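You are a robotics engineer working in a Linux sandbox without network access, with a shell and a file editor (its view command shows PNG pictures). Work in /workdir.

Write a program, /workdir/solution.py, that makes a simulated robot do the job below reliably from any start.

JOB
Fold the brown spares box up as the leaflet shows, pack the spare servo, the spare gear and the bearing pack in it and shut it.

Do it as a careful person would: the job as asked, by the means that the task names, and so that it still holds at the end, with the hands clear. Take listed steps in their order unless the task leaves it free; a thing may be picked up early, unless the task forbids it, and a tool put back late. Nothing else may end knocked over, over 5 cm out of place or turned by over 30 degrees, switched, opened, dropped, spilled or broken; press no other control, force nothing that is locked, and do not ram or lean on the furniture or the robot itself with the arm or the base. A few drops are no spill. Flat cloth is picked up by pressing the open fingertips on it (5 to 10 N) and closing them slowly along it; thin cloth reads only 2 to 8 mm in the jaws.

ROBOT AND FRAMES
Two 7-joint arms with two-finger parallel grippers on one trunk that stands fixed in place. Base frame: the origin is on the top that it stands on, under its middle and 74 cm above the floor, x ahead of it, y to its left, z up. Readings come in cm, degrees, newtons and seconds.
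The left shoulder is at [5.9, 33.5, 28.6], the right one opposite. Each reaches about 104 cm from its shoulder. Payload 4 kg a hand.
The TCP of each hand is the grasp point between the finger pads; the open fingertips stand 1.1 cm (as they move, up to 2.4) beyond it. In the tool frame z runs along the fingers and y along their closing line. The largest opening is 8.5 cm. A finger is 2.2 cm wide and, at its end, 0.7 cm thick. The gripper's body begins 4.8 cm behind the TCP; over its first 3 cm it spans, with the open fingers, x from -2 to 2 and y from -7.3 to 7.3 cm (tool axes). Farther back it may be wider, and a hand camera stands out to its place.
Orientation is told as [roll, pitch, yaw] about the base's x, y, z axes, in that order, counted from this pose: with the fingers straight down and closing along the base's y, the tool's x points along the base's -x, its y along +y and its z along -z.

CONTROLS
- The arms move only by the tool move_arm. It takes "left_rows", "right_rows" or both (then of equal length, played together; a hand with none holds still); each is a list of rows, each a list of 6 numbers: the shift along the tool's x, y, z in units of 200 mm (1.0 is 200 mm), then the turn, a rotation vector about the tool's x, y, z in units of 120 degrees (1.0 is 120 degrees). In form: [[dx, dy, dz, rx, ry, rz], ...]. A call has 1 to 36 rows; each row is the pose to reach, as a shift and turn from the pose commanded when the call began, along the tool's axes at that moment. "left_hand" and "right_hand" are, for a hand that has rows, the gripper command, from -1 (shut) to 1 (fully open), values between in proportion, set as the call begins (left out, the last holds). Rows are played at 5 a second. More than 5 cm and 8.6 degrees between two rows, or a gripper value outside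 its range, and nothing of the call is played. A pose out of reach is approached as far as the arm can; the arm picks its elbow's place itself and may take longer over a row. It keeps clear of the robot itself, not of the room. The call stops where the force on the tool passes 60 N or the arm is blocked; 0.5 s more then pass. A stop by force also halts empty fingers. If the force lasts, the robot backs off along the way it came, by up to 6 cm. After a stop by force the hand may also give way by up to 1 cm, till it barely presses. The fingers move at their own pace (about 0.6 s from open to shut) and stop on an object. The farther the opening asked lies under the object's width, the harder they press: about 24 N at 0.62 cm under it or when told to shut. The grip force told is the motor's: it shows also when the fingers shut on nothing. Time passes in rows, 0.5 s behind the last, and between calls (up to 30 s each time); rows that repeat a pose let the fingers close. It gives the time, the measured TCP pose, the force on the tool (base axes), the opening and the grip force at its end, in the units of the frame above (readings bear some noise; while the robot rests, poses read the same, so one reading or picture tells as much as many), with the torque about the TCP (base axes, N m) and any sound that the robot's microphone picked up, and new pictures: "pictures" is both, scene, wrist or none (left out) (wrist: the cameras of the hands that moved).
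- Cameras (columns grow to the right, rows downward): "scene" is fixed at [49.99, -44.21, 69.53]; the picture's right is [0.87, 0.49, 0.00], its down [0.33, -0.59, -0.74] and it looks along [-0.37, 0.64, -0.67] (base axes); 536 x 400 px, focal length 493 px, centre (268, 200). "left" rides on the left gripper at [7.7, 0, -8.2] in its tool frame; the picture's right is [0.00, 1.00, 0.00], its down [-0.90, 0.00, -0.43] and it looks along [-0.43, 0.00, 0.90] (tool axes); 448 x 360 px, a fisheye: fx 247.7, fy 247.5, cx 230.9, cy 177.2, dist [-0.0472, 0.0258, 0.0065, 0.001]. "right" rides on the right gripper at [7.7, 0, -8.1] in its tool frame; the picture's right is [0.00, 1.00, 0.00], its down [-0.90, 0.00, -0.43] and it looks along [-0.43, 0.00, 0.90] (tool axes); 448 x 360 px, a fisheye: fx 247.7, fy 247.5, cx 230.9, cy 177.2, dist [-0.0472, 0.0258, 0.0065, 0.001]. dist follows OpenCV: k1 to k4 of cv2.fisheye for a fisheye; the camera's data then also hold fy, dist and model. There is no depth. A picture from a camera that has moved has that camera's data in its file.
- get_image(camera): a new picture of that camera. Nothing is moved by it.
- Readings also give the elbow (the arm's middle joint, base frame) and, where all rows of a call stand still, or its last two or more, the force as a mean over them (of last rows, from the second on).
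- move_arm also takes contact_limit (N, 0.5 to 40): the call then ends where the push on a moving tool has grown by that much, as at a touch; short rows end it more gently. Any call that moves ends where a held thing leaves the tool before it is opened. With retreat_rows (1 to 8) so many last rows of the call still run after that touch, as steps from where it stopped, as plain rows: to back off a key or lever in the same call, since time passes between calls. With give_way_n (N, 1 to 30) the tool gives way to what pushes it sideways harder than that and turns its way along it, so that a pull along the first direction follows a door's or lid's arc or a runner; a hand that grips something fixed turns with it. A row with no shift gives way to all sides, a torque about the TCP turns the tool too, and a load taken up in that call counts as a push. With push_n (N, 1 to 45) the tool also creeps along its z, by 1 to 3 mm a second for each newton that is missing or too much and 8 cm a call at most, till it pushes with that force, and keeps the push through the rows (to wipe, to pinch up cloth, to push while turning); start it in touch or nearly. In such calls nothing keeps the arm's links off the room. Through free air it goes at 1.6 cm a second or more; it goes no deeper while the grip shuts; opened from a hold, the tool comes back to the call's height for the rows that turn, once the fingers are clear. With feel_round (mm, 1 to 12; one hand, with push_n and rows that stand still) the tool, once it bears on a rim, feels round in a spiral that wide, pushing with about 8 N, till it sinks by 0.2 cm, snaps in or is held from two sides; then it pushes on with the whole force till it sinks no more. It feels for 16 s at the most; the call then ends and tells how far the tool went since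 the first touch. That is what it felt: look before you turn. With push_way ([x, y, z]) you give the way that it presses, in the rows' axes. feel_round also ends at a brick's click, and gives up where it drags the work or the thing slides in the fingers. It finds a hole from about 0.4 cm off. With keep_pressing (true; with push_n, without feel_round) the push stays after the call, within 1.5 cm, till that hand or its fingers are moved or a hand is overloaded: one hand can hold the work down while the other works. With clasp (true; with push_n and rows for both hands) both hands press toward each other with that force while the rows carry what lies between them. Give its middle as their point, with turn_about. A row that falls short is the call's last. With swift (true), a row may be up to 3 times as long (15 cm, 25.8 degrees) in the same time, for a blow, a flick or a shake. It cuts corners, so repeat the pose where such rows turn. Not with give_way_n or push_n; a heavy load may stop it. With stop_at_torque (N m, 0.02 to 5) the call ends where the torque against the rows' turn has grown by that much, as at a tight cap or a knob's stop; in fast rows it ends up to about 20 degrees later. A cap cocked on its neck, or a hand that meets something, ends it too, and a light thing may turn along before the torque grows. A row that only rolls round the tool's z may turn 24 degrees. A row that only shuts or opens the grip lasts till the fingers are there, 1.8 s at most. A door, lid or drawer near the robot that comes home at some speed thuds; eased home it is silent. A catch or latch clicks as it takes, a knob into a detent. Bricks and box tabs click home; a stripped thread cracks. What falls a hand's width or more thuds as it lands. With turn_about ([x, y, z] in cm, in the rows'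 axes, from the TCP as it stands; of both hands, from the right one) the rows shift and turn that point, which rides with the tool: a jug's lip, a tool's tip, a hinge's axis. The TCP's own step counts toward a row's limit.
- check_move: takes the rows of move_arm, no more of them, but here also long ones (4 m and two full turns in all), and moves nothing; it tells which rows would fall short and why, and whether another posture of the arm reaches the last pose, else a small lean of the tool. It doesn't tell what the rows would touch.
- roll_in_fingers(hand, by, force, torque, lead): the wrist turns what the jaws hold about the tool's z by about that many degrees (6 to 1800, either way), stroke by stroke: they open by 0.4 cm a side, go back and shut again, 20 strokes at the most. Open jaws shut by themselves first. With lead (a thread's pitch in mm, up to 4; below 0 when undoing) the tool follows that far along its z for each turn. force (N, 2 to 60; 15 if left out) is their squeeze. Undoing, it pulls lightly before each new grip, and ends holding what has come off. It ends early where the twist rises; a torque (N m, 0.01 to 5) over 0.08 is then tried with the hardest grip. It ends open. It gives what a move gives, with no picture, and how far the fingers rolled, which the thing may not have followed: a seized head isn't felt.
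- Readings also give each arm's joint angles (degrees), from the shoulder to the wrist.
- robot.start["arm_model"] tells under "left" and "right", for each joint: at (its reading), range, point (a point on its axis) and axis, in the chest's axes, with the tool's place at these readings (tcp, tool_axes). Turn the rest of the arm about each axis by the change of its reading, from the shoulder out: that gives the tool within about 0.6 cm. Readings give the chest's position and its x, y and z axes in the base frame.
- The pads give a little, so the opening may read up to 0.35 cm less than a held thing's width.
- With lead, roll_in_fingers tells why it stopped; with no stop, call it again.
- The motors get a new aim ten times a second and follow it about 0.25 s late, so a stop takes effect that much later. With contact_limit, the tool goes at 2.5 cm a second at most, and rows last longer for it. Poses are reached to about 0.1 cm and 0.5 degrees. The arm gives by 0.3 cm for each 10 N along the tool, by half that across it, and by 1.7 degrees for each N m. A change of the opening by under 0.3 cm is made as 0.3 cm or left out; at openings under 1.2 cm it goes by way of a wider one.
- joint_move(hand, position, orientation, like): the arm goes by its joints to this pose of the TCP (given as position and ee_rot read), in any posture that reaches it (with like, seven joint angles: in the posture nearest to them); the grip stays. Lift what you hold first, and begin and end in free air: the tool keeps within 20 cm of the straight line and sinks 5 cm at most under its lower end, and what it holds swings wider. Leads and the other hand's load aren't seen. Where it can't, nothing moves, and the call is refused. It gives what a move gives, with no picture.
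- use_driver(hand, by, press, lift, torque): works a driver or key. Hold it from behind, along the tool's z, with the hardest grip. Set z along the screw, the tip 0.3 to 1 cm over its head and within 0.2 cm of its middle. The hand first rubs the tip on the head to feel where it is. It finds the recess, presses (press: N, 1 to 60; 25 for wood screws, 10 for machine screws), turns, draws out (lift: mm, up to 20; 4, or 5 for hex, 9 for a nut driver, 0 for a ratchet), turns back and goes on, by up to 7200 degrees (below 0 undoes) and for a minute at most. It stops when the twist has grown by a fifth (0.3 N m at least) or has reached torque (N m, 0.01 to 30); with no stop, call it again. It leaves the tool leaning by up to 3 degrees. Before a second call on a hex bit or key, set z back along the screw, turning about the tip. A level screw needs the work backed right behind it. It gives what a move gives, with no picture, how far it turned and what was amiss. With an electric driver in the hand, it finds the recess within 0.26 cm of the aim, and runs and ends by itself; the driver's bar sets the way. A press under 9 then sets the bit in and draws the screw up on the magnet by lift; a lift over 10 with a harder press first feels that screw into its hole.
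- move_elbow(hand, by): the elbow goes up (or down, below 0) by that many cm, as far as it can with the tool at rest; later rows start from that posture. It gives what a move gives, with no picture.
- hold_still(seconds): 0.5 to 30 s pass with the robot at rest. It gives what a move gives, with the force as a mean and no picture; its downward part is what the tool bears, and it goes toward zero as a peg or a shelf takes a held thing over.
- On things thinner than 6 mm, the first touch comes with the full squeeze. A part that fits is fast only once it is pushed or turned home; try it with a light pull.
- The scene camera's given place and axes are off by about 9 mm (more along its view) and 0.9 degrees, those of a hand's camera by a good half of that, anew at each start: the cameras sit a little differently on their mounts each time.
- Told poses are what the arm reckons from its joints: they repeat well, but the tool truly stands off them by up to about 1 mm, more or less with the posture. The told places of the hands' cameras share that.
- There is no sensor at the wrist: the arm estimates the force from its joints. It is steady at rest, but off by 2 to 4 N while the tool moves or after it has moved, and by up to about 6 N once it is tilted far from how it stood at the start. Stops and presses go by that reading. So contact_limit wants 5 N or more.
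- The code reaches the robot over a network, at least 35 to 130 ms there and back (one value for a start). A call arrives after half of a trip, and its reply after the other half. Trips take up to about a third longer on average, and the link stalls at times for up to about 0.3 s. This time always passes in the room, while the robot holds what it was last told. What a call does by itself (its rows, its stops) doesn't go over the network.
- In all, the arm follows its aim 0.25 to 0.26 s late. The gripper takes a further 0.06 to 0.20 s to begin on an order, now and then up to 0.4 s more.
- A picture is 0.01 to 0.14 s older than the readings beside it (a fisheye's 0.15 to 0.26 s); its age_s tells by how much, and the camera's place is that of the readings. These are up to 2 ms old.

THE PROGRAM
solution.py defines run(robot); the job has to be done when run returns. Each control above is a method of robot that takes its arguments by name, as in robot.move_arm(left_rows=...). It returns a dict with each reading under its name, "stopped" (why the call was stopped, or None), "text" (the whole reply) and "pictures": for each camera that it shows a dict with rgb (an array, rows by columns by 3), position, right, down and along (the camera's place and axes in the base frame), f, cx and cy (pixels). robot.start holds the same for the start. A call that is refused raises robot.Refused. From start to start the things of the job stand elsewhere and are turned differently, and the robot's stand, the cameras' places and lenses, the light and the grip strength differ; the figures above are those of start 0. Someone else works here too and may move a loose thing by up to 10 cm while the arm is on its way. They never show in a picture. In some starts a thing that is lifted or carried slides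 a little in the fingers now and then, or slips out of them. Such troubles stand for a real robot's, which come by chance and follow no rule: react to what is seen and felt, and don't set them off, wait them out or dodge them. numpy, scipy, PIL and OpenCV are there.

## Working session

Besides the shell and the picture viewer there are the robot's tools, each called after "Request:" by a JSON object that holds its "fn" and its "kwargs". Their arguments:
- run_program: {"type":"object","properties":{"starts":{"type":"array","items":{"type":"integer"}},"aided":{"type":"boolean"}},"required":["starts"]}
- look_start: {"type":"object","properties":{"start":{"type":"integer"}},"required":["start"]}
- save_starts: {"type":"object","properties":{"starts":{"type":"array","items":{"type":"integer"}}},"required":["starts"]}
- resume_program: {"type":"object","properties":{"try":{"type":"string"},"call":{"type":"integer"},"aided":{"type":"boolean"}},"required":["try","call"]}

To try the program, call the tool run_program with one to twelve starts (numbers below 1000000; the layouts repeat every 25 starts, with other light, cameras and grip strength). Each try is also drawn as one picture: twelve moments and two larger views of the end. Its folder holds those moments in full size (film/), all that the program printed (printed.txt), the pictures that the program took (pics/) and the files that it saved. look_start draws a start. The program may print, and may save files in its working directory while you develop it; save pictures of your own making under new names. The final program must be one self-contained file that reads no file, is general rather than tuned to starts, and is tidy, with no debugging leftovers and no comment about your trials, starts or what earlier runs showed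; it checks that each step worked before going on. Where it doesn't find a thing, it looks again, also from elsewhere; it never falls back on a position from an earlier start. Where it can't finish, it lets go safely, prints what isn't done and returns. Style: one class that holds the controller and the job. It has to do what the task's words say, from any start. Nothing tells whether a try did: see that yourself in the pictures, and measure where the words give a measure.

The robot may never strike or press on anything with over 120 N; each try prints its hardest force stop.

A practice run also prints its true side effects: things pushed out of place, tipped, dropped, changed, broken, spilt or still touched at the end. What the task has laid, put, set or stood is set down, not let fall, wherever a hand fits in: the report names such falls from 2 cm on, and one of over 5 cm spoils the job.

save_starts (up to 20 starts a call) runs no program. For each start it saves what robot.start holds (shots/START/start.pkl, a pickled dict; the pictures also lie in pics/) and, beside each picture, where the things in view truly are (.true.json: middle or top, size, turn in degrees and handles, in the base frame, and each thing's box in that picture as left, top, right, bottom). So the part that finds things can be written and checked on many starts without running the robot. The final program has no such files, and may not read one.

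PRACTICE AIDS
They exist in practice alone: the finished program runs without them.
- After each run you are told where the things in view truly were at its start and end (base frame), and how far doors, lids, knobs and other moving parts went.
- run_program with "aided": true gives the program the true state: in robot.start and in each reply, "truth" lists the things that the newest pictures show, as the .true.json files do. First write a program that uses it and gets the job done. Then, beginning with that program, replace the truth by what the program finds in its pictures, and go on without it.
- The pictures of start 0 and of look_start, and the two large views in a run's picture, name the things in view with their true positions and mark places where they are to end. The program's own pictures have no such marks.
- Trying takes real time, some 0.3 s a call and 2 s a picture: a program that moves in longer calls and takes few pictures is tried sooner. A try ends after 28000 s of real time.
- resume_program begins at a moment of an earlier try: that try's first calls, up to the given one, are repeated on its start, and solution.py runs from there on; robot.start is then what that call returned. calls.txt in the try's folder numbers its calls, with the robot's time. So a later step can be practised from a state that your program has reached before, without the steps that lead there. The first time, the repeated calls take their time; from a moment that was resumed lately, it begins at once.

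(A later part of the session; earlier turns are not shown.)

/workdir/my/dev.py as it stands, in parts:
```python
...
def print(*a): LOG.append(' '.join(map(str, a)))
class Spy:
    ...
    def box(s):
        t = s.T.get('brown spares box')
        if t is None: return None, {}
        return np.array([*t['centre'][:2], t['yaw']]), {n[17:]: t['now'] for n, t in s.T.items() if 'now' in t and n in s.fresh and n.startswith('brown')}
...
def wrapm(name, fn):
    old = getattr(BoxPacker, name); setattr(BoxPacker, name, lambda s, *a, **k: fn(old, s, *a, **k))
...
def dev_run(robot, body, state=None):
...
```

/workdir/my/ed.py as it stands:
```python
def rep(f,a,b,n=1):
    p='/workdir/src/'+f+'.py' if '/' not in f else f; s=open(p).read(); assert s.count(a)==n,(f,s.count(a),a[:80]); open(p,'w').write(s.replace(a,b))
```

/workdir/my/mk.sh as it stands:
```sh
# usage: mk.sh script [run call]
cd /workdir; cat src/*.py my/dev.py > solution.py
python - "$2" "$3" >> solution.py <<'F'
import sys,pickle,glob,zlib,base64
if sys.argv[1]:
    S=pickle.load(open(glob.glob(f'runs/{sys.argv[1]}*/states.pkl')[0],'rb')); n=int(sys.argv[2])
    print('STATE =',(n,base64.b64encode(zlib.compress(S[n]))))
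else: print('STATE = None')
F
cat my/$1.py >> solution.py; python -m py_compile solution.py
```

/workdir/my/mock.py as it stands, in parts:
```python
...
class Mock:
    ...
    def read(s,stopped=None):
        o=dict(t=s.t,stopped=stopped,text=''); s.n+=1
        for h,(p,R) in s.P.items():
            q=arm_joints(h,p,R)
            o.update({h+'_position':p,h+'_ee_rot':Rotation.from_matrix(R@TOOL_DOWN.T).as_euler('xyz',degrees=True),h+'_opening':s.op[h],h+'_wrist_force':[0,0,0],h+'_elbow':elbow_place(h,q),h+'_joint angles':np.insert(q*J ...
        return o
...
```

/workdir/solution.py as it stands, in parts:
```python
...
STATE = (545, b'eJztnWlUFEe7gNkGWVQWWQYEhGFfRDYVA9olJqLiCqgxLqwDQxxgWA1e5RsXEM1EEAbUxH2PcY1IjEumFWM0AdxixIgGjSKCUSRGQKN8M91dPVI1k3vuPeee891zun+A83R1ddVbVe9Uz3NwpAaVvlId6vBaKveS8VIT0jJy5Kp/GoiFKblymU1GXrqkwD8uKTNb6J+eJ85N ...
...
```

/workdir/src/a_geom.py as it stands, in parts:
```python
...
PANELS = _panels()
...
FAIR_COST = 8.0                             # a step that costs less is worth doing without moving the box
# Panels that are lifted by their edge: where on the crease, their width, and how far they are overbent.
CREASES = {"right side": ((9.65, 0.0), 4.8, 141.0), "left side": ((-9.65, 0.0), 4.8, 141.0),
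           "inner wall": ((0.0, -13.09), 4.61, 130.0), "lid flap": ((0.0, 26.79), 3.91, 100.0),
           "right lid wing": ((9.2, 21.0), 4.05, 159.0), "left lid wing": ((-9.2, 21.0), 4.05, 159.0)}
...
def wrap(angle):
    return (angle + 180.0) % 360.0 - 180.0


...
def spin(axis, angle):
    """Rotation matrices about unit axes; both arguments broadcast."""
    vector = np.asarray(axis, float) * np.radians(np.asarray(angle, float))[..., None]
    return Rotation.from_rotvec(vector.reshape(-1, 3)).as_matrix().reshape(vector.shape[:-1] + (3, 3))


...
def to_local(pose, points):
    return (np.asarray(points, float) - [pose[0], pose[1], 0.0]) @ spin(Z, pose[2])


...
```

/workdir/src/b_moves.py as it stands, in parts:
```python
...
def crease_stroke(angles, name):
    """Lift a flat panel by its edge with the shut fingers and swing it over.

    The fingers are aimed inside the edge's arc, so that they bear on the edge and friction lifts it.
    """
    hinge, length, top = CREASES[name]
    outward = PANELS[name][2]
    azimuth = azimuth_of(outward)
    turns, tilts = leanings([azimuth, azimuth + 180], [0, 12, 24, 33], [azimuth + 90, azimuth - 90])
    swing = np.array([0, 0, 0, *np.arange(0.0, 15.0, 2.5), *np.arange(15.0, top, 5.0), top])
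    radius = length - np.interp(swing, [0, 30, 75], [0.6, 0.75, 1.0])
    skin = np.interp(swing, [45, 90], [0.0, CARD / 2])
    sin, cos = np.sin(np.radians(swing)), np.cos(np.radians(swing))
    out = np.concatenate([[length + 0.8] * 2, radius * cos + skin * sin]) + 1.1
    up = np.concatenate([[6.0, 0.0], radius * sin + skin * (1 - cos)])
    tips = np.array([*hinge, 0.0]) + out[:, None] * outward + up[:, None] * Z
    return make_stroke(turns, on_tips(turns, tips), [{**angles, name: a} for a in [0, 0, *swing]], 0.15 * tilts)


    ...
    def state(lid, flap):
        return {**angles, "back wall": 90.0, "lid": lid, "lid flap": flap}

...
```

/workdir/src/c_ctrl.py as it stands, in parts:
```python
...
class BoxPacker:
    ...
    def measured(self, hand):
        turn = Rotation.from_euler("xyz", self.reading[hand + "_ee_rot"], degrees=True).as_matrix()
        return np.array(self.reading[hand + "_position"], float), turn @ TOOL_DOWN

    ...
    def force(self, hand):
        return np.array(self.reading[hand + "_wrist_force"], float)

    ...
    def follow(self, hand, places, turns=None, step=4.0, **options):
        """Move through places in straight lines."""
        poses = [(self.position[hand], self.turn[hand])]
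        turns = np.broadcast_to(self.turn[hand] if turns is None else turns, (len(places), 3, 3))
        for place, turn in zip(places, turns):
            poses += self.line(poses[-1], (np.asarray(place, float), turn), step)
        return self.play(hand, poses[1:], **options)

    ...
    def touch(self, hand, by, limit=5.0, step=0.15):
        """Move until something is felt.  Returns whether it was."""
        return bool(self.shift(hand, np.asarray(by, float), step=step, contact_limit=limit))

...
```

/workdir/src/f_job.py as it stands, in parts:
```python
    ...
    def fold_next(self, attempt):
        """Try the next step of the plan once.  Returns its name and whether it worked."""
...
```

```bash
cd /workdir && cat src/f_job.py
```

```text
    # ----------------------------------------------------------------------------- moving things
    def has_moved(self, before, after):
        return np.abs(wrap(after - before)) @ [1.0, 1.0, 0.2] > 2.0

    def tow(self, entry):
        """Slide the box one leg nearer to where an entry of the plan wants it."""
        stroke = tow_stroke(self.angles)
        pinch = bool(raised_sides(self.angles))
        goal = entry.pose if pinch else np.append(entry.pose[:2], self.pose[2])
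        vias = [leg.poses[-1] for leg in entry.legs[:-1] if self.has_moved(self.pose, leg.poses[-1])]
        entry.legs = self.tow_legs(self.pose, goal, self.angles, stroke, vias)
        if entry.legs is None:
            self.make_plan()
            return
        self.clear_items()
        hand, index, poses = entry.legs[0].hand, entry.legs[0].index, entry.legs[0].poses
        places = to_world(poses, stroke.places[index, 1])
        turns = spin(Z, poses[:, 2]) @ stroke.turns[index, 1]
        self.make_room(hand, places, turns)
        self.go(hand, to_world(self.pose, stroke.places[index, 0]), turns[0], opening=stroke.openings[0])
        self.look()
        if self.has_moved(poses[0], self.pose):
            return
        (over, down), (turn, _) = self.placed(self.pose, stroke, index)
        if pinch:
            self.follow(hand, [over, down], turn)
            self.grip(hand, 0.0)
            if 0.12 < self.opening(hand) < 0.8:
                self.follow(hand, places[1:], turns[1:], step=1.5)
                self.pose = self.pose_held(hand, stroke, index)
            self.release(hand, stroke.openings[0])
        else:
            way = np.append(poses[-1, :2] - self.pose[:2], 0.0)
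            way *= min(1.0, 13.0 / np.linalg.norm(way))
            slip = 0.3 * way
            self.follow(hand, [over - slip / 2, down - slip / 2 + 0.7 * Z], turn)
            self.touch(hand, -1.7 * Z)
            shifts = np.linspace(0.0 * way, way + slip, int(np.linalg.norm(way + slip) / 0.65) + 2)
            self.push(hand, 12.0, -Z, [*np.zeros((5, 3)), *shifts, shifts[-1]])
            self.let_go(hand)
            self.pose = self.pose + way
        self.look()

    def pose_held(self, hand, stroke, index):
        """The box's pose, from that of the hand that pinches it."""
        position, turn = self.measured(hand)
        yaw = azimuth_of((turn @ stroke.turns[index, 1].T)[:, 0])
        return np.append((position - to_world([0, 0, yaw], stroke.places[index, 1]))[:2], yaw)

    def release(self, hand, opening):
        """Open the fingers and rise."""
        for _ in range(2):
            self.grip(hand, opening)
        self.shift(hand, 7.0 * Z)

    def carry(self, name, goals, tolls, height=0.0):
        """Pick an item up and set it down at the best of some poses.  Returns False if no arm can."""
        stroke = self.grasps[name]
        choice = self.choose_grasp(name, goals, tolls, height)
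        if choice is None:
            return False
        hand, index, goal = choice
        width, before = stroke.widths[index], self.items[name]
        places, turns = self.placed(before, stroke, index)
        self.go(hand, places[0], turns[0], opening=min(width + 3.0, 8.5))
        if name not in self.see_items(self.views_of(self.shoot([hand]))):
            self.seek_item(name)
            return True
        if self.has_moved(before, self.items[name]):
            return True
        (over, down), (turn, _) = self.placed(self.items[name], stroke, index)
        (above, set_down), (end_turn, _) = self.placed(goal, stroke, index)
        self.make_room(hand, np.array([above, set_down]), end_turn)
        self.follow(hand, [over, down + 3.0 * Z], turn)
        self.touch(hand, -3.0 * Z, limit=10.0, step=0.5)
        self.grip(hand, width - 1.0)
        self.laden = hand

        def holding():
            return -0.7 < self.opening(hand) - width < 0.9

        if holding() and not self.shift(hand, over - down):
            try:
                self.go(hand, above + height * Z, end_turn, load=name)
            except Unfinished:
                if holding():
                    raise
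        if holding():
            self.follow(hand, [self.position[hand] * [1, 1, 0] + (set_down[2] + height + 2.5) * Z])
            self.touch(hand, -2.6 * Z, limit=8.0, step=0.3)
        self.release(hand, width + 1.4)
        self.laden = None
        if name not in self.see_items(self.views_of(self.shoot())):
            self.seek_item(name)
        return True

    def clear_items(self):
        """Move the items that lie where the box or the hands will have to go."""
        for name in ITEMS:
            for _ in range(5):
                if name in self.packed or self.in_the_way(self.items[name][None])[0] <= 0:
                    break
                spots = self.free_spots(name)
                if not self.carry(name, spots, 0.1 * np.linalg.norm(spots[:, :2] - self.items[name][:2], axis=-1)):
                    break

    def pack(self, name):
        """Put an item on its place on the box's floor."""
        for _ in range(8):
            x, y, _ = np.abs(to_local(self.pose, self.items[name] * [1, 1, 0]))
            if x < 6.8 and y < 4.6:
                self.packed.append(name)
                return
            slot = to_world(self.pose, [*ITEMS[name].slot, 0.0])
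            if not self.carry(name, slot + np.arange(0.0, 360.0, 30.0)[:, None] * Z, np.zeros(12), CARD):
                spots = self.free_spots(name)
                reach = np.max([self.grasp_costs(hand, name, spots).min(-1) for hand in HANDS], 0)
                if not self.carry(name, spots, reach):
                    break
        raise Unfinished(f"the {name} could not be packed")

    # ---------------------------------------------------------------------------------- folding
    def reach_station(self):
        """Get the box to where the next step can be done.  Returns the working hand and both variants."""
        for _ in range(14):
            self.clear_items()
            entry = self.plan[0]
            cost, *choice = self.assign(self.pose, entry.name)
            cost += self.step_room(self.pose, entry.name, self.angles)[0]
            off = np.linalg.norm(self.pose[:2] - entry.pose[:2])
            if cost < max(entry.cost + 2.5, FAIR_COST) and off < 3.0:
                entry.legs = []
                return choice
            if off < 0.7 and (abs(wrap(self.pose[2] - entry.pose[2])) < 2.0 or not raised_sides(self.angles)):
                self.make_plan()
            else:
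                self.tow(entry)
        raise Unfinished("the box could not be moved to where the arms reach it")

    def engage(self):
        """Bring both hands over their places for the next step.  Returns the working hand and both variants."""
        for _ in range(4):
            hand, i, k = self.reach_station()
            step, before = self.steps[self.plan[0].name], self.pose
            moves = [(OTHER[hand], step.hold, k), (hand, step.work, i)]
            hovers = {arm: [part[0] for part in self.placed(before, stroke, index)] for arm, stroke, index in moves}
            if self.arm_gap(OTHER[hand], *hovers[OTHER[hand]], 0.0) < 2.0:
                moves.reverse()
            arm, stroke, _ = moves[0]
            self.go(arm, *hovers[arm], opening=stroke.openings[0])
            arm, stroke, _ = moves[1]
            try:
                self.travel(arm, *hovers[arm], opening=stroke.openings[0])
            except Unfinished:
                for arm in HANDS:
                    self.park(arm)
                continue
            self.look()
            if not self.has_moved(before, self.pose):
                return hand, i, k
        raise Unfinished("the hands could not be brought to the box")

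    def overbend(self, hand, seconds):
        """Make up for the arm's give at the end of a swing, and stay there while the crease sets."""
        goal = self.position[hand]
        for _ in range(2):
            lag = goal - self.measured(hand)[0]
            if np.linalg.norm(lag) > 0.12 and np.linalg.norm(self.force(hand)) < 20.0:
                self.shift(hand, lag * min(1.0, 0.7 / np.linalg.norm(lag)))
        self.wait(seconds)

    def swing_panel(self, name, hand, places, turns, attempt):
        """Crease a panel or an ear, then let it spring back under the fingers."""
        swing = np.array([state[name] for state in self.steps[name].work.states])
        outward = spin(Z, self.pose[2]) @ PANELS[name][2]
        if name in CREASES:
            places = places - np.outer((np.arange(len(swing)) > 1) * np.clip(1 - swing / 60, 0, 1), 0.15 * attempt * outward)
        self.follow(hand, places[1:], turns[1:])
        self.overbend(hand, {"inner wall": 3.0, "lid flap": 0.5}.get(name, 15.0))
        self.follow(hand, places[swing > 0.4 * swing[-1]][::-2])
        self.shift(hand, (1.5 * outward if name in CREASES else 0.0) + 0.5 * Z)

    def raise_front_wall(self, hand, places, turns):
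        self.follow(hand, places[1:2], turns[1:2])
        self.grip(hand, 0.0)
        if self.opening(hand) > 0.12:
            self.follow(hand, places[2:])
            self.wait(5.0)
            self.follow(hand, places[-1:-8:-1])
        for _ in range(2):
            self.grip(hand, 4.0)

    def rub_down(self, hand, lean):
        """Keep the fingers flat against the inner wall and draw it down, by friction and by the step above the pads."""
        frame = spin(Z, self.pose[2])
        for _ in range(36):
            _, squeeze, press = self.force(hand) @ frame
            position, turn = self.measured(hand)
            if press > (38.0 if self.clicked else 42.0) or position[2] + TIP * turn[2, 2] < 0.9:
                return
            skew = np.clip(0.7 * (np.degrees(-turn[:, 2] @ frame[:, 1]) - lean), -1.0, 1.0)
            step = [0.0, np.clip(0.04 * (squeeze - 21.0), -0.3, 0.1), -0.28 * (squeeze > 17.0 or press > 8.0)]
            if self.follow(hand, [self.position[hand] + frame @ step], spin(frame @ X, skew) @ self.turn[hand], step=0.11):
                return

    def latch_inner_wall(self, hand):
        """Roll the inner wall over the ears and rub it down until its tabs click home."""
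        frame, turn = spin(Z, self.pose[2]), self.turn[hand]
        places = to_world(self.pose, on_tips((frame.T @ turn)[None], roll_path(self.angles)[0])[0])
        self.follow(hand, places[:2])
        self.follow(hand, places[2:6], step=0.5)
        self.clicked = False
        if not self.follow(hand, places[6:], step=0.15):
            for lean in (0.0, 1.0, -0.7):
                self.rub_down(hand, lean)
                if self.clicked:
                    break
                self.shift(hand, (places[-1] - self.position[hand]) * Z, step=0.2)
        self.follow(hand, [self.measured(hand)[0] + frame @ [0.0, 0.0, 0.3]], step=0.3)
        self.follow(hand, [self.position[hand] + frame @ [0.0, 1.5, 0.3]], turn, step=0.5)

    def raise_back_wall(self, hand, places, turns):
        self.follow(hand, places[1:3], turns[1:3], step=1.0)
        self.follow(hand, places[3:])
        self.wait(15.0)
        self.follow(hand, places[:12:-1])
        self.shift(hand, spin(Z, self.pose[2]) @ [0.0, 3.0, 3.0])

    def shut_lid(self, rear, paths):
        front, phases, frame = OTHER[rear], self.steps["lid"].work.phases, spin(Z, self.pose[2])

        def part(hand, phase, step, **options):
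            places, turns = paths[hand]
            return self.follow(hand, places[phases == phase], turns[phases == phase], step=step, **options)

        self.take_hold(front, paths[front][0][1], frame @ BRACE, 35.0)
        part(rear, "push", 2.0)
        self.let_go(front, -frame @ BRACE, 0.2)
        part(front, "unbrace", 2.0)
        part(front, "reach", 4.0)
        part(front, "take", 0.5)
        part(rear, "stop", 3.0)
        tucked = not part(front, "tuck", 0.3, contact_limit=18.0)
        part(front, "leave", 0.15)
        part(front, "over", 2.0)
        if tucked and not part(front, "press", 0.2, contact_limit=20.0):
            self.wait(15.0)
        self.shift(front, 3.0 * Z, step=0.3)
        self.shift(rear, frame @ [0.0, 2.0, 0.0], step=0.3)
        self.shift(front, 7.0 * Z)
        self.shift(rear, 10.0 * Z)

    def fold_next(self, attempt):
        """Try the next step of the plan once.  Returns its name and whether it worked."""
        hand, i, k = self.engage()
        name = self.plan[0].name
        step = self.steps[name]
        (places, turns), held = self.placed(self.pose, step.work, i), self.placed(self.pose, step.hold, k)
        step.work.cost[i] += 1.5                # another try had better go about it differently
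        step.hold.cost[k] += 1.0
        if name == "lid":
            self.shut_lid(hand, {hand: (places, turns), OTHER[hand]: held})
        else:
            self.follow(hand, places[:1], turns[:1])
            self.follow(OTHER[hand], held[0][:1], held[1][:1])
            self.take_hold(OTHER[hand], held[0][-1], -Z, 45.0 if name == "wall top" else 38.0)
            if name == "front wall":
                self.raise_front_wall(hand, places, turns)
            elif name == "wall top":
                self.latch_inner_wall(hand)
            elif name == "back wall":
                self.raise_back_wall(hand, places, turns)
            else:
                self.swing_panel(name, hand, places, turns, attempt)
            height = max(self.position[hand][2] + 4.0, 9.5)
            self.follow(hand, [np.append(place[:2], height) for place in (self.position[hand], places[0])])
            self.let_go(OTHER[hand])
        self.look(name)
        return name, all(self.angles[crease] >= least for crease, least in ENOUGH[name].items())

    # ---------------------------------------------------------------------------------- the job
    def do_job(self):
        self.survey()
        self.make_plan()
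        self.reach_station()
        self.study_blank()
        self.do_steps()

    def do_steps(self):
        attempt = 0
        while self.plan:
            if self.plan[0].name == "lid":
                self.reach_station()
                for name in ITEMS:
                    if name not in self.packed:
                        self.pack(name)
            name, worked = self.fold_next(attempt)
            attempt = 0 if worked else attempt + 1
            if worked:
                self.done.append(self.plan.pop(0).name)
            elif attempt == 4:
                raise Unfinished(f"the {name} did not stay folded")
        for hand in HANDS:
            self.park(hand)
```

```bash
cd /workdir && cat src/d_plan.py src/e_see.py; cat my/x4.py my/jv.py
```

```text
    # --------------------------------------------------------------------------------- planning
    def placed(self, pose, stroke, index):
        """The places and orientations of a stroke's variant in the base frame."""
        return to_world(pose, stroke.places[index]), spin(Z, pose[2]) @ stroke.turns[index]

    def reach_costs(self, hand, poses, stroke):
        """What each variant of a stroke costs this arm, for each pose of the thing that it acts on."""
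        poses = np.reshape(poses, (-1, 1, 1, 3))
        places = to_world(poses, stroke.places[:, stroke.samples])
        turns = spin(Z, poses[..., 2]) @ stroke.turns[:, stroke.samples]
        joints = arm_joints(hand, places, turns)
        across = -np.sign(SHOULDER[hand][1]) * places[..., -1, 1]
        cost = stroke.cost + shortfall(joint_room(joints).min(-1), 9.0, 0.0) + 0.06 * np.maximum(across, 0.0)
        cost += 1.5 * (np.abs(joints[..., 5]).max(-1) / 90.0) ** 2
        cost += 0.2 * np.maximum((-np.sign(SHOULDER[hand][1]) * joints[..., 0]).max(-1) - 95.0, 0.0)
        cost[np.abs(np.diff(joints, axis=-2)).max((-1, -2), initial=0) > 100] = np.inf
        able = np.isfinite(cost)
        balls = arm_balls(hand, places[able], turns[able], stroke.openings.max(), elbow_place(hand, joints[able]))
        cost[able] += shortfall(self.room_gap(balls).min(-1), 4.0, 1.0)
        return cost

    def assign(self, pose, name):
        """The best way to do a step with the box at pose: its cost, the working hand and both variants."""
        def balls(hand, stroke, variants, samples):
            places, turns = (part[:, samples] for part in self.placed(pose, stroke, variants))
            return arm_balls(hand, places, turns, stroke.openings.max())

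        step, best = self.steps[name], (np.inf, None, None, None)
        for hand in HANDS:
            cost = self.reach_costs(hand, pose, step.work).T - step.least
            if cost.min() + step.hold.cost.min() >= best[0]:
                continue
            cost = cost + self.reach_costs(OTHER[hand], pose, step.hold)
            i, k = np.unravel_index(np.argsort(cost + step.crowding, axis=None)[:16], cost.shape)
            gap = ball_gap(balls(hand, step.work, i, step.work.samples), balls(OTHER[hand], step.hold, k, step.beside))
            total = cost[i, k] + shortfall(gap.min(-1), *HAND_MARGIN)
            n = int(np.argmin(total))
            if total[n] < best[0]:
                best = (float(total[n]), hand, i[n], k[n])
        return best

    def box_room(self, poses, angles, needed=()):
        """By how much the box, and some needed points, would stay on the table and off what is fixed."""
        poses = np.reshape(poses, (-1, 1, 3))
        bearing = [[x, y, 0.0] for x in (-6.5, 6.5) for y in (-9.0, 9.0)] + [[0.0, 14.0, 0.0]] + list(needed)
        clear = self.room_distance(to_world(poses, box_rim(angles))).min(-1) - 1.5
        return np.minimum(clear, inside(self.table, to_world(poses, bearing)).min(-1) - 1.0)

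    def tow_leg(self, poses, stroke):
        """The best hand and variant to slide the box through poses, or None."""
        costs = np.array([self.reach_costs(hand, poses, stroke).max(0) for hand in HANDS])
        hand, index = np.unravel_index(np.argmin(costs), costs.shape)
        return SimpleNamespace(hand=HANDS[hand], index=index, poses=poses) if costs.min() < 14 else None

    def tow_legs(self, start, goal, angles, stroke, vias=()):
        """Straight legs that bring the box to goal, or None; vias are stops that have served before."""
        goal = np.append(goal[:2], start[2] + wrap(goal[2] - start[2]))
        least = min(*self.box_room([start, goal], angles), 0.0) - 0.5
        scatter = np.array([12.0, 12.0, 25.0 if raised_sides(angles) else 0.0])
        ways = [[], *([*vias[n:]] for n in reversed(range(len(vias))))]
        for attempt in range(150):
            shares = np.sort(self.random.uniform(0.0, 1.0, (1 + (attempt > 80), 3)), 0)
            ways.append(start + (goal - start) * shares + self.random.normal(0, min(attempt / 40, 1), shares.shape) * scatter)
        for way in ways:
            stops = [start, *(via + 360.0 * np.round((start[2] - via[2]) / 360.0) * Z for via in way), goal]
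            paths = [np.linspace(a, b, int(np.abs((b - a) / [2.0, 2.0, 4.0]).max()) + 2) for a, b in zip(stops, stops[1:])]
            if self.box_room(np.concatenate(paths), angles).min() >= least:
                legs = [self.tow_leg(poses, stroke) for poses in paths]
                if all(legs):
                    return legs
        return None

    def step_room(self, poses, name, angles):
        """What a step costs for the box being near an edge or a fixed thing."""
        work = self.steps[name].work
        moving = [crease for crease in PANELS if len({state.get(crease) for state in work.states}) > 1]
        states = [{**angles, **{crease: work.states[j].get(crease, 0.0) for crease in moving}} for j in work.samples[1::2]]
        return shortfall(np.min([self.box_room(poses, state, self.steps[name].support) for state in states], 0), 2.0, 0.0) / 3

    def next_station(self, poses, bounds, stages, here, angles):
        """Of poses, the one at which the most of the next steps go well: the pose, those steps, and the way there."""
        def worth_at(k, exact):
            steps, worth, state = [], -np.abs(wrap(poses[k] - here)) @ toll, angles
            for stage in stages:
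                ranked = sorted((bounds[name][k], name) for name in stage)
                for bound, name in ranked:
                    cost = bound
                    if exact and bound < (FAIR_COST if steps else np.inf):
                        cost = self.step_room(poses[k], name, state)[0] + self.assign(poses[k], name)[0]
                    if cost < (FAIR_COST if steps else np.inf):
                        steps, worth, state = steps + [(name, cost)], worth + FAIR_COST - cost, {**state, **OUTCOME[name]}
                if not set(stage) <= {name for name, _ in steps}:
                    break
            return worth if steps else -np.inf, steps

        toll = np.array([0.08, 0.08, 0.05] if raised_sides(angles) else [0.25, 0.25, 1e3])
        stroke = tow_stroke(angles)
        hopes = np.array([worth_at(k, False)[0] for k in range(len(poses))])
        best, station = -100.0, None
        for k in np.argsort(-hopes):
            if hopes[k] <= best:
                break
            worth, steps = worth_at(k, True)
            legs = self.tow_legs(here, poses[k], angles, stroke) if worth > best else None
            if legs:
                best, station = worth, (poses[k], steps, legs)
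        if station is None:
            raise Unfinished(f"no place was found where both arms can fold the {stages[0][0]}")
        return station

    def make_plan(self):
        """Choose the order of the steps and where the box stands for each; the flat blank cannot be turned."""
        def grid(spacing, yaws):
            offsets = np.stack(np.meshgrid(*[np.arange(-75.0, 76.0, spacing)] * 2, yaws), -1).reshape(-1, 3)
            reach = [np.linalg.norm((self.pose + offsets)[:, :2] - SHOULDER[hand][:2], axis=-1) for hand in HANDS]
            return self.pose + offsets[np.max(reach, 0) < 74]

        poses = np.concatenate([grid(1.5, [0.0]), grid(3.0, np.setdiff1d(np.arange(-180.0, 180.0, 15.0), 0.0))])
        poses = poses[(poses[:, 0] > -3) & (self.box_room(poses, self.angles) > -8)]
        stages = remaining(STAGES, self.done)
        bounds, angles = {}, self.angles
        for stage in stages:
            for name in stage:
                step, bounds[name] = self.steps[name], self.step_room(poses, name, angles)
                for batch in np.array_split(np.flatnonzero(bounds[name] < np.inf), 20):
                    cost = np.min([self.reach_costs(hand, poses[batch], step.work) for hand in HANDS], 0)
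                    bounds[name][batch] += (cost + (step.hold.cost + step.crowding).min(1)).min(1) - step.least + 0.5
            for name in stage:
                angles = {**angles, **OUTCOME[name]}
        self.plan, here, angles = [], self.pose, self.angles
        while stages:
            here, steps, legs = self.next_station(poses, bounds, stages, here, angles)
            for name, cost in steps:
                self.plan.append(SimpleNamespace(name=name, pose=here, cost=cost, legs=legs, rim=box_rim(angles)))
                angles, legs = {**angles, **OUTCOME[name]}, []
            stages = remaining(stages, dict(steps))

    def in_the_way(self, spots):
        """By how much items at these spots would lie within the room that the plan still needs."""
        gaps = []
        for entry in self.plan:
            for poses, margin in [(entry.pose, 5.0), *((leg.poses[:, None], 1.5) for leg in entry.legs)]:
                gaps.append(cdist(spots[:, :2], to_world(poses, entry.rim).reshape(-1, 3)[:, :2]).min(1) - margin)
        return ITEM_RADIUS - np.min(gaps, 0)

    def grasp_costs(self, hand, name, poses, height=0.0):
        """What each way of grasping an item costs this arm, for each of its poses."""
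        stroke = self.grasps[name]
        cost = self.reach_costs(hand, poses, stroke)
        k, i = np.nonzero(np.isfinite(cost))
        places = to_world(poses[k], stroke.places[i, -1]) + height * Z
        opening = stroke.widths[i].max(initial=0.0) + 1.2
        gap = self.loose_gap(hand_balls(places, spin(Z, poses[k, 2]) @ stroke.turns[i, -1], opening), besides=name)
        cost[k, i] += shortfall(gap, 1.2, -0.4)
        return cost

    def choose_grasp(self, name, goals, tolls, height):
        """The best hand, grasp and goal to move an item by, or None."""
        costs = np.array([self.grasp_costs(hand, name, self.items[name][None]) + self.grasp_costs(hand, name, goals, height)
                          + tolls[:, None] for hand in HANDS])
        hand, goal, index = np.unravel_index(np.argmin(costs), costs.shape)
        return (HANDS[hand], index, goals[goal]) if costs.min() < np.inf else None

    def free_spots(self, name):
        """Poses on the bare table, out of the plan's way, where an item may wait."""
        spots = GROUND[::4, ::4].reshape(-1, 3)
        spots = spots[(inside(self.table, spots) > 6) & (self.room_distance(spots + 3 * Z) > 8)]
        spots = spots[(self.in_the_way(spots) < -1.5) & (cdist(spots, to_world(self.pose, box_rim(self.angles))).min(1) > 8)]
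        spots = spots[self.loose_gap((spots[:, None], np.array([7.0])), besides=name) > 0]
        return np.concatenate([spots + yaw * Z for yaw in range(0, 360, 60)])

    # ----------------------------------------------------------------------------------- seeing
    def robot_balls(self):
        return [np.concatenate(part) for part in zip(post_balls(), *map(self.standing_balls, HANDS))]

    def shoot(self, cameras=CAMERAS):
        """Pictures with the arms at rest, each with where the robot's parts were."""
        self.wait(0.5)
        return [(camera, self.robot.get_image(camera=camera)["pictures"][camera], self.robot_balls()) for camera in cameras]

    def views_of(self, shots):
        return [make_view(camera, picture, self.gains[camera], self.mounts[camera], balls) for camera, picture, balls in shots]

    def peek(self, hand, spot, height, earlier):
        """Take a hand's camera over a spot, turned unlike the earlier times, which it adds to."""
        stroke = view_stroke(height)
        pose = np.array([spot[0], spot[1], 0.0])
        places, turns = self.placed(pose, stroke, slice(None))
        cost = self.reach_costs(hand, pose, stroke)[0] + shortfall(self.loose_gap(hand_balls(places[:, 0], turns[:, 0])), 4.0, 2.0)
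        for turn in earlier:
            cost += 6.0 * np.maximum(turns[:, 0, :, 0] @ turn[:, 0], 0.0)
        best = np.argmin(cost)
        if cost[best] == np.inf:
            return []
        self.go(hand, places[best, 0], turns[best, 0])
        earlier.append(turns[best, 0])
        return self.shoot([hand])

    def lookouts(self, spot):
        """Pictures from one high place after another, those near a spot first."""
        spots = GROUND[::22, ::22].reshape(-1, 3)
        spots = spots[inside(self.table, spots) > 0]
        for place in spots[np.argsort(np.linalg.norm(spots[:, :2] - spot[:2], axis=-1))]:
            for hand in sorted(HANDS, key=lambda hand: abs(np.linalg.norm(place - SHOULDER[hand]) - 50.0)):
                shots = self.peek(hand, place, 30.0, [])
                if shots:
                    yield shots
                    break

    def survey(self):
        """Find the table, the leaflet, the blank and the items from high up."""
        shots = [(camera, picture, self.robot_balls()) for camera, picture in self.robot.start["pictures"].items()]
        perches = {}
        for hand in HANDS:
            offset = (self.position[hand] - SHOULDER[hand]) * [1, 1, 0]
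            perches[hand] = SHOULDER[hand] * [1, 1, 0] + np.clip(np.linalg.norm(offset), 32.0, 40.0) * unit(offset) + 44.0 * Z
            self.follow(hand, [self.position[hand] + 6.0 * Z, perches[hand]])
        shots += self.shoot(HANDS)
        for twist in (0.0, 50.0, -50.0):
            for hand, perch in perches.items():
                self.settle_posture(hand, perch, tool_turn(azimuth_of(perch - SHOULDER[hand]) + twist))
            shots += self.shoot()
            self.gains = {camera: colour_gains([picture for name, picture, _ in shots if name == camera]) for camera in CAMERAS}
            views = self.views_of(shots)
            self.table = find_table(views)
            if self.table is not None:
                break
        else:
            raise Unfinished("the table was not seen")
        walls = find_walls(views, self.table)
        self.room = room_distances(find_leaflet(views, self.table, walls), walls)
        self.pose = locate_box(views, self.table, {}).pose
        more = self.lookouts(self.pose)
        while not self.calibrate(views):
            shots = next(more, None)
            if shots is None:
                raise Unfinished("the blank was not found")
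            views += self.views_of(shots)
            self.pose = locate_box(views, self.table, {}).pose
        self.see_items(views)
        for name in ITEMS:
            if name not in self.items:
                self.seek_item(name)

    def calibrate(self, views):
        """Fit the flat blank together with the errors of the cameras' mounts.  Returns whether that worked."""
        fit = fit_box(views, self.pose, {}, {}, tune=True)
        if is_sound(fit):
            self.pose = fit.pose
            self.mounts.update({view.camera: view.mount for view in views})
        for view in views:
            view.mount = self.mounts[view.camera]
        return is_sound(fit)

    def study_blank(self):
        """Look at the flat blank closely from several sides, to know both hand cameras well."""
        shots = []
        for hand in HANDS:
            earlier = []
            for spot, height in (((0, -8, 0), 16.0), ((0, 14, 0), 18.0), ((0, 2, 0), 22.0)):
                shots += self.peek(hand, to_world(self.pose, spot), height, earlier)
        shots += self.shoot(["scene"])
        self.calibrate(self.views_of(shots))

    def see_items(self, views):
        """Note the items that the views show.  Returns their names."""
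        seen = []
        for name in ITEMS:
            found = find_item(views, name, self.table)
            if found:
                pose, doubt = found
                old = self.items.get(name)
                if old is None or doubt < 0.25 or np.linalg.norm(pose[:2] - old[:2]) > 1.0 + 3.0 * doubt:
                    near = 0.0 if old is None else old[2]
                    pose[2] = 0.0 if name == "spare gear" else near + wrap(2 * (pose[2] - near)) / 2
                    self.items[name] = pose
                seen.append(name)
        return seen

    def seek_item(self, name):
        """Look for an item from other places."""
        for shots in self.lookouts(self.items.get(name, np.zeros(3))):
            if name in self.see_items(self.views_of(shots)):
                return
        raise Unfinished(f"the {name} was not found")

    def look(self, step=None):
        """Bring the box's pose up to date and, after a step, the creases that it was to change."""
        guesses = [{**self.angles, **change[step]} for change in (OUTCOME, SETBACK) if step in change] + [self.angles]
        names = list(ENOUGH.get(step, ()))
        views, more = self.views_of(self.shoot()), self.lookouts(self.pose)
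        for _ in range(5):
            for searching in (False, True):
                fit = read_box(views, guesses, names, self.pose, self.table if searching else None)
                if is_sound(fit):
                    self.pose, self.angles = fit.pose, fit.angles
                    self.see_items(views)
                    return
            views = views[-3:] + self.views_of(next(more, []))
        raise Unfinished("the box was lost from sight")
def sw(self, name, hand, places, turns, attempt):
    C=(hand,); o=OTHER[hand]
    rd(self,o,'hold',C); self.follow(hand,[places[1]+0.8*Z],turns[1]); rd(self,hand,'over')
    for k in range(6):
        self.shift(hand,-0.2*Z,step=0.1); rd(self,hand,'down')
    self.follow(hand,[places[1]]); 
    for p in np.linspace(places[1],places[2],6)[1:]: self.follow(hand,[p],step=0.15); rd(self,hand,'in',C)
    for p in places[3:12]: self.follow(hand,[p],step=0.15); rd(self,hand,'up',C)
    raise Unfinished('x')
BoxPacker.swing_panel=sw
def body(b): b.fold_next(0)
def run(robot): dev_run(robot, body, STATE)
def run(robot): dev_run(robot, BoxPacker.do_steps if STATE else BoxPacker.do_job, STATE)
```

```bash
cd /workdir && cat runs/074*/log.txt | cut -c1-170; sed -n 288,300p src/a_geom.py; sed -n 1,12p src/b_moves.py
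```

```text
== 545 lid flap t=877
  by left x 0.0 1.0 0.0 z 0.0 0.0 -1.0 hold -0.0 15.1 2.6 z 0.0 0.6 -0.8
hold tip [-0.26, 17.08, 0.29] lag [0.0, 0.0, 0.0] F [  5.7 -13.4  38.4] box [-0.2, 0.4] {iw: 72, lbe: 90, rbe: 92, ls: 82, rfe: 88, lfe: 91, rs: 85}
over tip [0.04, 32.63, 0.92] lag [-0.04, -0.03, -0.12] F [0.6 1.2 0.5] 
down tip [0.03, 32.59, 0.65] lag [-0.04, 0.02, -0.05] F [-0.4  0.1 -0.2] 
down tip [0.01, 32.61, 0.44] lag [-0.02, -0.01, -0.04] F [0.7 0.7 1.6] 
down tip [0.03, 32.59, 0.24] lag [-0.04, 0.02, -0.04] F [-0.2  0.8  1.1] 
down tip [0.02, 32.6, 0.09] lag [-0.02, 0.01, -0.09] F [-0.2  1.1  1.1] 
down tip [0.03, 32.64, 0.0] lag [-0.03, -0.03, -0.2] F [-1.3  1.1  3.3] 
down tip [0.03, 32.64, 0.0] lag [-0.03, -0.03, -0.4] F [-1.8 -0.2  6.5] 
in tip [0.0, 32.35, 0.13] lag [-0.01, -0.02, -0.13] F [0.1 1.6 0.6] box [-0.3, 0.5] {}
in tip [0.01, 32.34, 0.16] lag [-0.01, -0.28, -0.16] F [0.7 4.7 1.2] box [-0.3, 0.5] {}
in tip [0.0, 32.33, 0.28] lag [-0.0, -0.52, -0.28] F [ 1.2 10.   0.6] box [-0.3, 0.5] {lf: 2}
in tip [0.01, 32.33, 0.36] lag [-0.01, -0.79, -0.36] F [ 1.9 12.7 -0.7] box [-0.3, 0.5] {}
in tip [0.02, 32.31, 0.43] lag [-0.02, -1.03, -0.43] F [ 1.4 15.5 -0.3] box [-0.3, 0.5] {lf: 4}
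up tip [0.02, 32.3, 0.44] lag [-0.01, -1.02, -0.44] F [ 1.3 15.2 -0.3] box [-0.3, 0.5] {}
up tip [0.02, 32.3, 0.44] lag [-0.01, -1.02, -0.44] F [ 1.5 15.3 -0.3] box [-0.3, 0.5] {}
up tip [0.02, 32.3, 0.44] lag [-0.01, -1.02, -0.44] F [ 1.4 15.5 -0.3] box [-0.3, 0.5] {}
up tip [0.03, 32.3, 0.58] lag [-0.03, -1.04, -0.44] F [ 0.7 16.5 -1. ] box [-0.3, 0.5] {lf: 6}
up tip [0.02, 32.26, 0.69] lag [-0.01, -1.02, -0.4] F [-0.6 17.  -1.4] box [-0.3, 0.5] {lf: 8}
up tip [0.01, 32.23, 0.86] lag [-0.0, -1.02, -0.43] F [ 0.8 17.1 -1.6] box [-0.3, 0.5] {lf: 10}
up tip [0.01, 32.2, 1.02] lag [-0.01, -1.02, -0.45] F [ 1.4 17.  -1.2] box [-0.3, 0.5] {lf: 13}
up tip [0.0, 32.16, 1.18] lag [0.01, -1.02, -0.48] F [ 1.3 17.2 -1.2] box [-0.3, 0.5] {lf: 15}
up tip [0.01, 32.12, 1.33] lag [-0.0, -1.02, -0.49] F [ 0.  16.5  0. ] box [-0.3, 0.5] {lf: 17}
UNFINISHED Unfinished('x') 50 ['fold_next:1824', 'sw:2004']
t=919 calls=50 real=26
    """
    levels = []
    for z in range(80):
        points = GROUND + z * Z
        gaps = [leaflet_distance(leaflet, points), *((points - point) @ inward for point, inward in walls)]
        gaps += [segment_distance(points, a, b) - radius for a, b, radius in POSTS if z]
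        levels.append(np.min(gaps, 0).astype(np.float32))
    return np.stack(levels, -1)


def shortfall(value, wanted, least):
    """A cost that grows as a margin falls under what is wanted, and is infinite under the least."""
    return np.where(value < least, np.inf, 6.0 * np.clip((wanted - value) / (wanted - least), 0.0, 1.0) ** 2)


# ------------------------------------------------------------------------- strokes of one hand
def make_stroke(turns, places, states, cost, openings=0.0, samples=None, touching=FINGER_BALLS + 2, margin=(0.8, -0.3)):
    """One movement in a thing's own frame, in those variants that keep the hand off the card.

    places[i, j] and turns[i, j] are the tool's pose for variant i at point j, and states[j] the
    creases there.  The hand's first `touching` balls are meant to meet the card; `margin` is what
    the others should keep, and must keep.  Planning looks at the points listed in `samples`.
    """
    openings = np.broadcast_to(openings, len(states))
    turns = np.broadcast_to(turns if turns.ndim == 4 else turns[:, None], places.shape + (3,))
```

```bash
cd /workdir && cat > my/p1.py <<'E'
exec(open('/workdir/my/ed.py').read())
rep('b_moves', "out = np.concatenate([[length + 0.8] * 2, radius * cos + skin * sin]) + 1.1", "out = np.concatenate([[length + EDGE_GAP] * 2, radius * cos + skin * sin]) + 1.1")
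rep('a_geom', "# Panels that are lifted by their edge", "EDGE_GAP = 1.3                              # how far from a panel's edge the fingers come down\n# Panels that are lifted by their edge")
rep('f_job', '''    def swing_panel(self, name, hand, places, turns, attempt):
        """Crease a panel or an ear, then let it spring back under the fingers."""
        swing = np.array([state[name] for state in self.steps[name].work.states])
        outward = spin(Z, self.pose[2]) @ PANELS[name][2]
        if name in CREASES:
            places = places - np.outer((np.arange(len(swing)) > 1) * np.clip(1 - swing / 60, 0, 1), 0.15 * attempt * outward)
        self.follow(hand, places[1:], turns[1:])
''', '''    def feel_edge(self, hand, place, outward):
        """Slide the fingers along the table up to a flat panel's edge.  Returns how far off its place that lies."""
        self.follow(hand, [place + 0.8 * Z])
        self.follow(hand, [place - 0.15 * Z], step=0.25)
        felt = self.touch(hand, -(EDGE_GAP + 1.3) * outward, limit=6.0, step=0.2)
        return felt * ((self.measured(hand)[0] - place) @ outward + EDGE_GAP) * outward

    def swing_panel(self, name, hand, places, turns, attempt):
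        """Crease a panel or an ear, then let it spring back under the fingers."""
        swing = np.array([state[name] for state in self.steps[name].work.states])
        outward = spin(Z, self.pose[2]) @ PANELS[name][2]
        if name in CREASES:
            places = places + self.feel_edge(hand, places[1], outward)
            places -= np.outer(np.clip(1 - swing / 60, 0, 1), 0.15 * attempt * outward + 0.15 * Z)
            self.follow(hand, places[2:11], step=0.2)
            self.follow(hand, places[11:])
        else:
            self.follow(hand, places[1:])
''')
rep('f_job', "self.swing_panel(name, hand, places, turns, attempt)", "self.swing_panel(name, hand, places, attempt)")
rep('f_job', "def swing_panel(self, name, hand, places, turns, attempt)", "def swing_panel(self, name, hand, places, attempt)")
E
python my/p1.py
cat >> my/dev.py <<'E'
def _feel(old, s, hand, place, outward):
    r = old(s, hand, place, outward); u = spin(Z, s.pose[2]); p = s.measured(hand)[0]
    print('  edge', round(float(r @ outward), 2), 'z', round(float((p - place)[2]), 2), 'F', round(float(s.force(hand) @ outward), 1), round(float(s.force(hand)[2]), 1), 'NOTE' if abs(r @ outward) > 0.7 or not r.any() else ''); return r
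wrapm('feel_edge', _feel)
def _hold(old, s, hand, place, way, force):
    old(s, hand, place, way, force); u = spin(Z, s.pose[2]); o = ''
    if HOLDLOG:
        s.robot.get_image(camera='scene'); q, _ = s.robot.box()
        if q is not None: o = f'box {to_local(s.pose, [*q[:2], 0])[:2].round(2).tolist()} {wrap(q[2] - s.pose[2]):.1f}'
    print('  hold', ((s.measured(hand)[0] - place) @ u).round(2).tolist(), s.force(hand) @ u, o)
wrapm('take_hold', _hold)
HOLDLOG = True
E
cat > my/x5.py <<'E'
def body(b): print(b.fold_next(0))
def run(robot): dev_run(robot, body, STATE)
E
sh my/mk.sh x5 067_start14 545; ls runs | tail -12
```

```text
066_start14
067_start0
067_start1
067_start14
067_start4
068_start14
069_start14
070_start14
071_start14
072_start14
073_start0
074_start14
```

Request:
{"fn": "resume_program", "kwargs": {"try": "067_start14", "call": 545, "aided": true}}

```text
start 14: the program ran to its end; ended at 918 s after 30 calls; force stops 0; side effects: none; picture: runs/075_start14/film.png
truly, at the start (base frame, cm): brown spares box middle [26.5, 35.7, 0.2], turned 123.0 degrees; spare servo middle [47.8, 50.7, 1.0], turned 21.0 degrees; brown spares box inside top [26.4, 35.6, 0.3], turned 123.0 degrees; spare gear middle [25.0, 57.5, 1.0], turned -45.0 degrees; bearing pack middle [3.2, -9.8, 1.1], turned 153.0 degrees; box leaflet middle [31.5, 2.3, 13.3], turned -155.0 degrees; brown spares box inner wall middle [39.6, 44.1, 0.2], turned to 0.0 degrees (shut 90.0, open 0.0); brown spares box wall top middle [37.3, 42.6, 0.2], turned to -0.0 degrees (shut 90.0, open 0.0); brown spares box front wall middle [35.0, 41.1, 0.2], turned to -0.0 degrees (shut 90.0, open 0.0); brown spares box right front ear middle [28.7, 51.4, 0.2], turned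 to -0.0 degrees (shut 90.0, open 0.0); brown spares box left side middle [33.0, 25.6, 0.2], turned to 0.0 degrees (shut 90.0, open 0.0); brown spares box left front ear middle [41.7, 31.1, 0.2], turned to -0.0 degrees (shut 90.0, open 0.0); brown spares box left back ear middle [24.6, 20.2, 0.2], turned to 0.0 degrees (shut 90.0, open 0.0); brown spares box right side middle [20.0, 45.9, 0.2], turned to 0.0 degrees (shut 90.0, open 0.0); brown spares box left lid wing middle [15.7, 15.7, 0.2], turned to 0.0 degrees (shut 90.0, open 0.0); brown spares box back wall middle [18.1, 30.3, 0.2], turned to -0.0 degrees (shut 90.0, open 0.0)
truly, at the end (base frame, cm): brown spares box middle [30.1, 27.5, 0.2], turned -58.0 degrees; spare servo middle [57.9, 61.9, 1.0], turned -1.0 degrees; brown spares box inside top [30.2, 27.6, 0.3], turned -58.0 degrees; spare gear middle [46.1, 74.0, 1.0], turned -44.0 degrees; brown spares box lid middle [46.6, 38.0, 0.2], turned to 0.0 degrees (shut 90.0, open 0.0); brown spares box back wall middle [38.6, 32.9, 0.2], turned to -0.0 degrees (shut 90.0, open 0.0); brown spares box lid flap middle [53.7, 42.5, 1.7], turned to 51.3 degrees (shut 90.0, open 0.0); brown spares box right back ear middle [40.0, 25.3, 2.8], turned to 92.3 degrees (shut 90.0, open 0.0); brown spares box left back ear middle [32.3, 37.6, 2.9], turned to 90.0 degrees (shut 90.0, open 0.0); brown spares box right lid wing middle [52.8, 28.9, 0.2], turned to 0.4 degrees (shut 90.0, open 0.0); brown spares box left lid wing middle [41.0, 47.5, 0.2], turned to 0.3 degrees (shut 90.0, open 0.0); brown spares box right side middle [35.3, 19.2, 2.6], turned to 84.6 degrees (shut 90.0, open 0.0); brown spares box left side middle [24.7, 36.0, 2.5], turned to 81.5 degrees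 (shut 90.0, open 0.0); brown spares box inner wall middle [23.0, 23.1, 5.3], turned to 72.0 degrees (shut 90.0, open 0.0); brown spares box left front ear middle [20.1, 29.6, 3.0], turned to 91.0 degrees (shut 90.0, open 0.0); brown spares box right front ear middle [27.5, 17.7, 2.8], turned to 87.6 degrees (shut 90.0, open 0.0)
truly, parts that move: brown spares box inner wall turns from 90 (shut) to 0 (open) degrees: 0 at the start, 0 to 72.2 on the way, 72 at the end; brown spares box wall top turns from 90 (shut) to 0 (open) degrees: -0 at the start, -0 to 38.9 on the way, 38.9 at the end; brown spares box front wall turns from 90 (shut) to 0 (open) degrees: -0 at the start, -0 to 52.7 on the way, 52.7 at the end; brown spares box right front ear turns from 90 (shut) to 0 (open) degrees: -0 at the start, -0 to 87.6 on the way, 87.6 at the end; brown spares box left side turns from 90 (shut) to 0 (open) degrees: 0 at the start, 0 to 81.6 on the way, 81.5 at the end; brown spares box left front ear turns from 90 (shut) to 0 (open) degrees: -0 at the start, -0 to 91 on the way, 91 at the end; brown spares box left back ear turns from 90 (shut) to 0 (open) degrees: 0 at the start, 0 to 90 on the way, 90 at the end; brown spares box right side turns from 90 (shut) to 0 (open) degrees: 0 at the start, 0 to 84.7 on the way, 84.6 at the end
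FINISHED
```

```bash
cd /workdir && cat runs/075*/log.txt | cut -c1-200; sh my/mk.sh jv
```

```text
== 545 lid flap t=877
  by left x 0.0 1.0 0.0 z 0.0 0.0 -1.0 hold -0.0 15.1 2.6 z 0.0 0.6 -0.8
  hold [-0.18, 0.51, -0.39] [  5.4 -12.8  38. ] box [-0.25, 0.44] -0.3
  edge 0.5 z 0.0 F 1.9 -0.2 
  look 30 [ 30.1  27.5 -58. ] err [-0.04, -0.01, 0.11]  {'iw': (36, 72), 'lf': (50, 51)}
('lid flap', True)
FINISHED
t=918 calls=30 real=22
```

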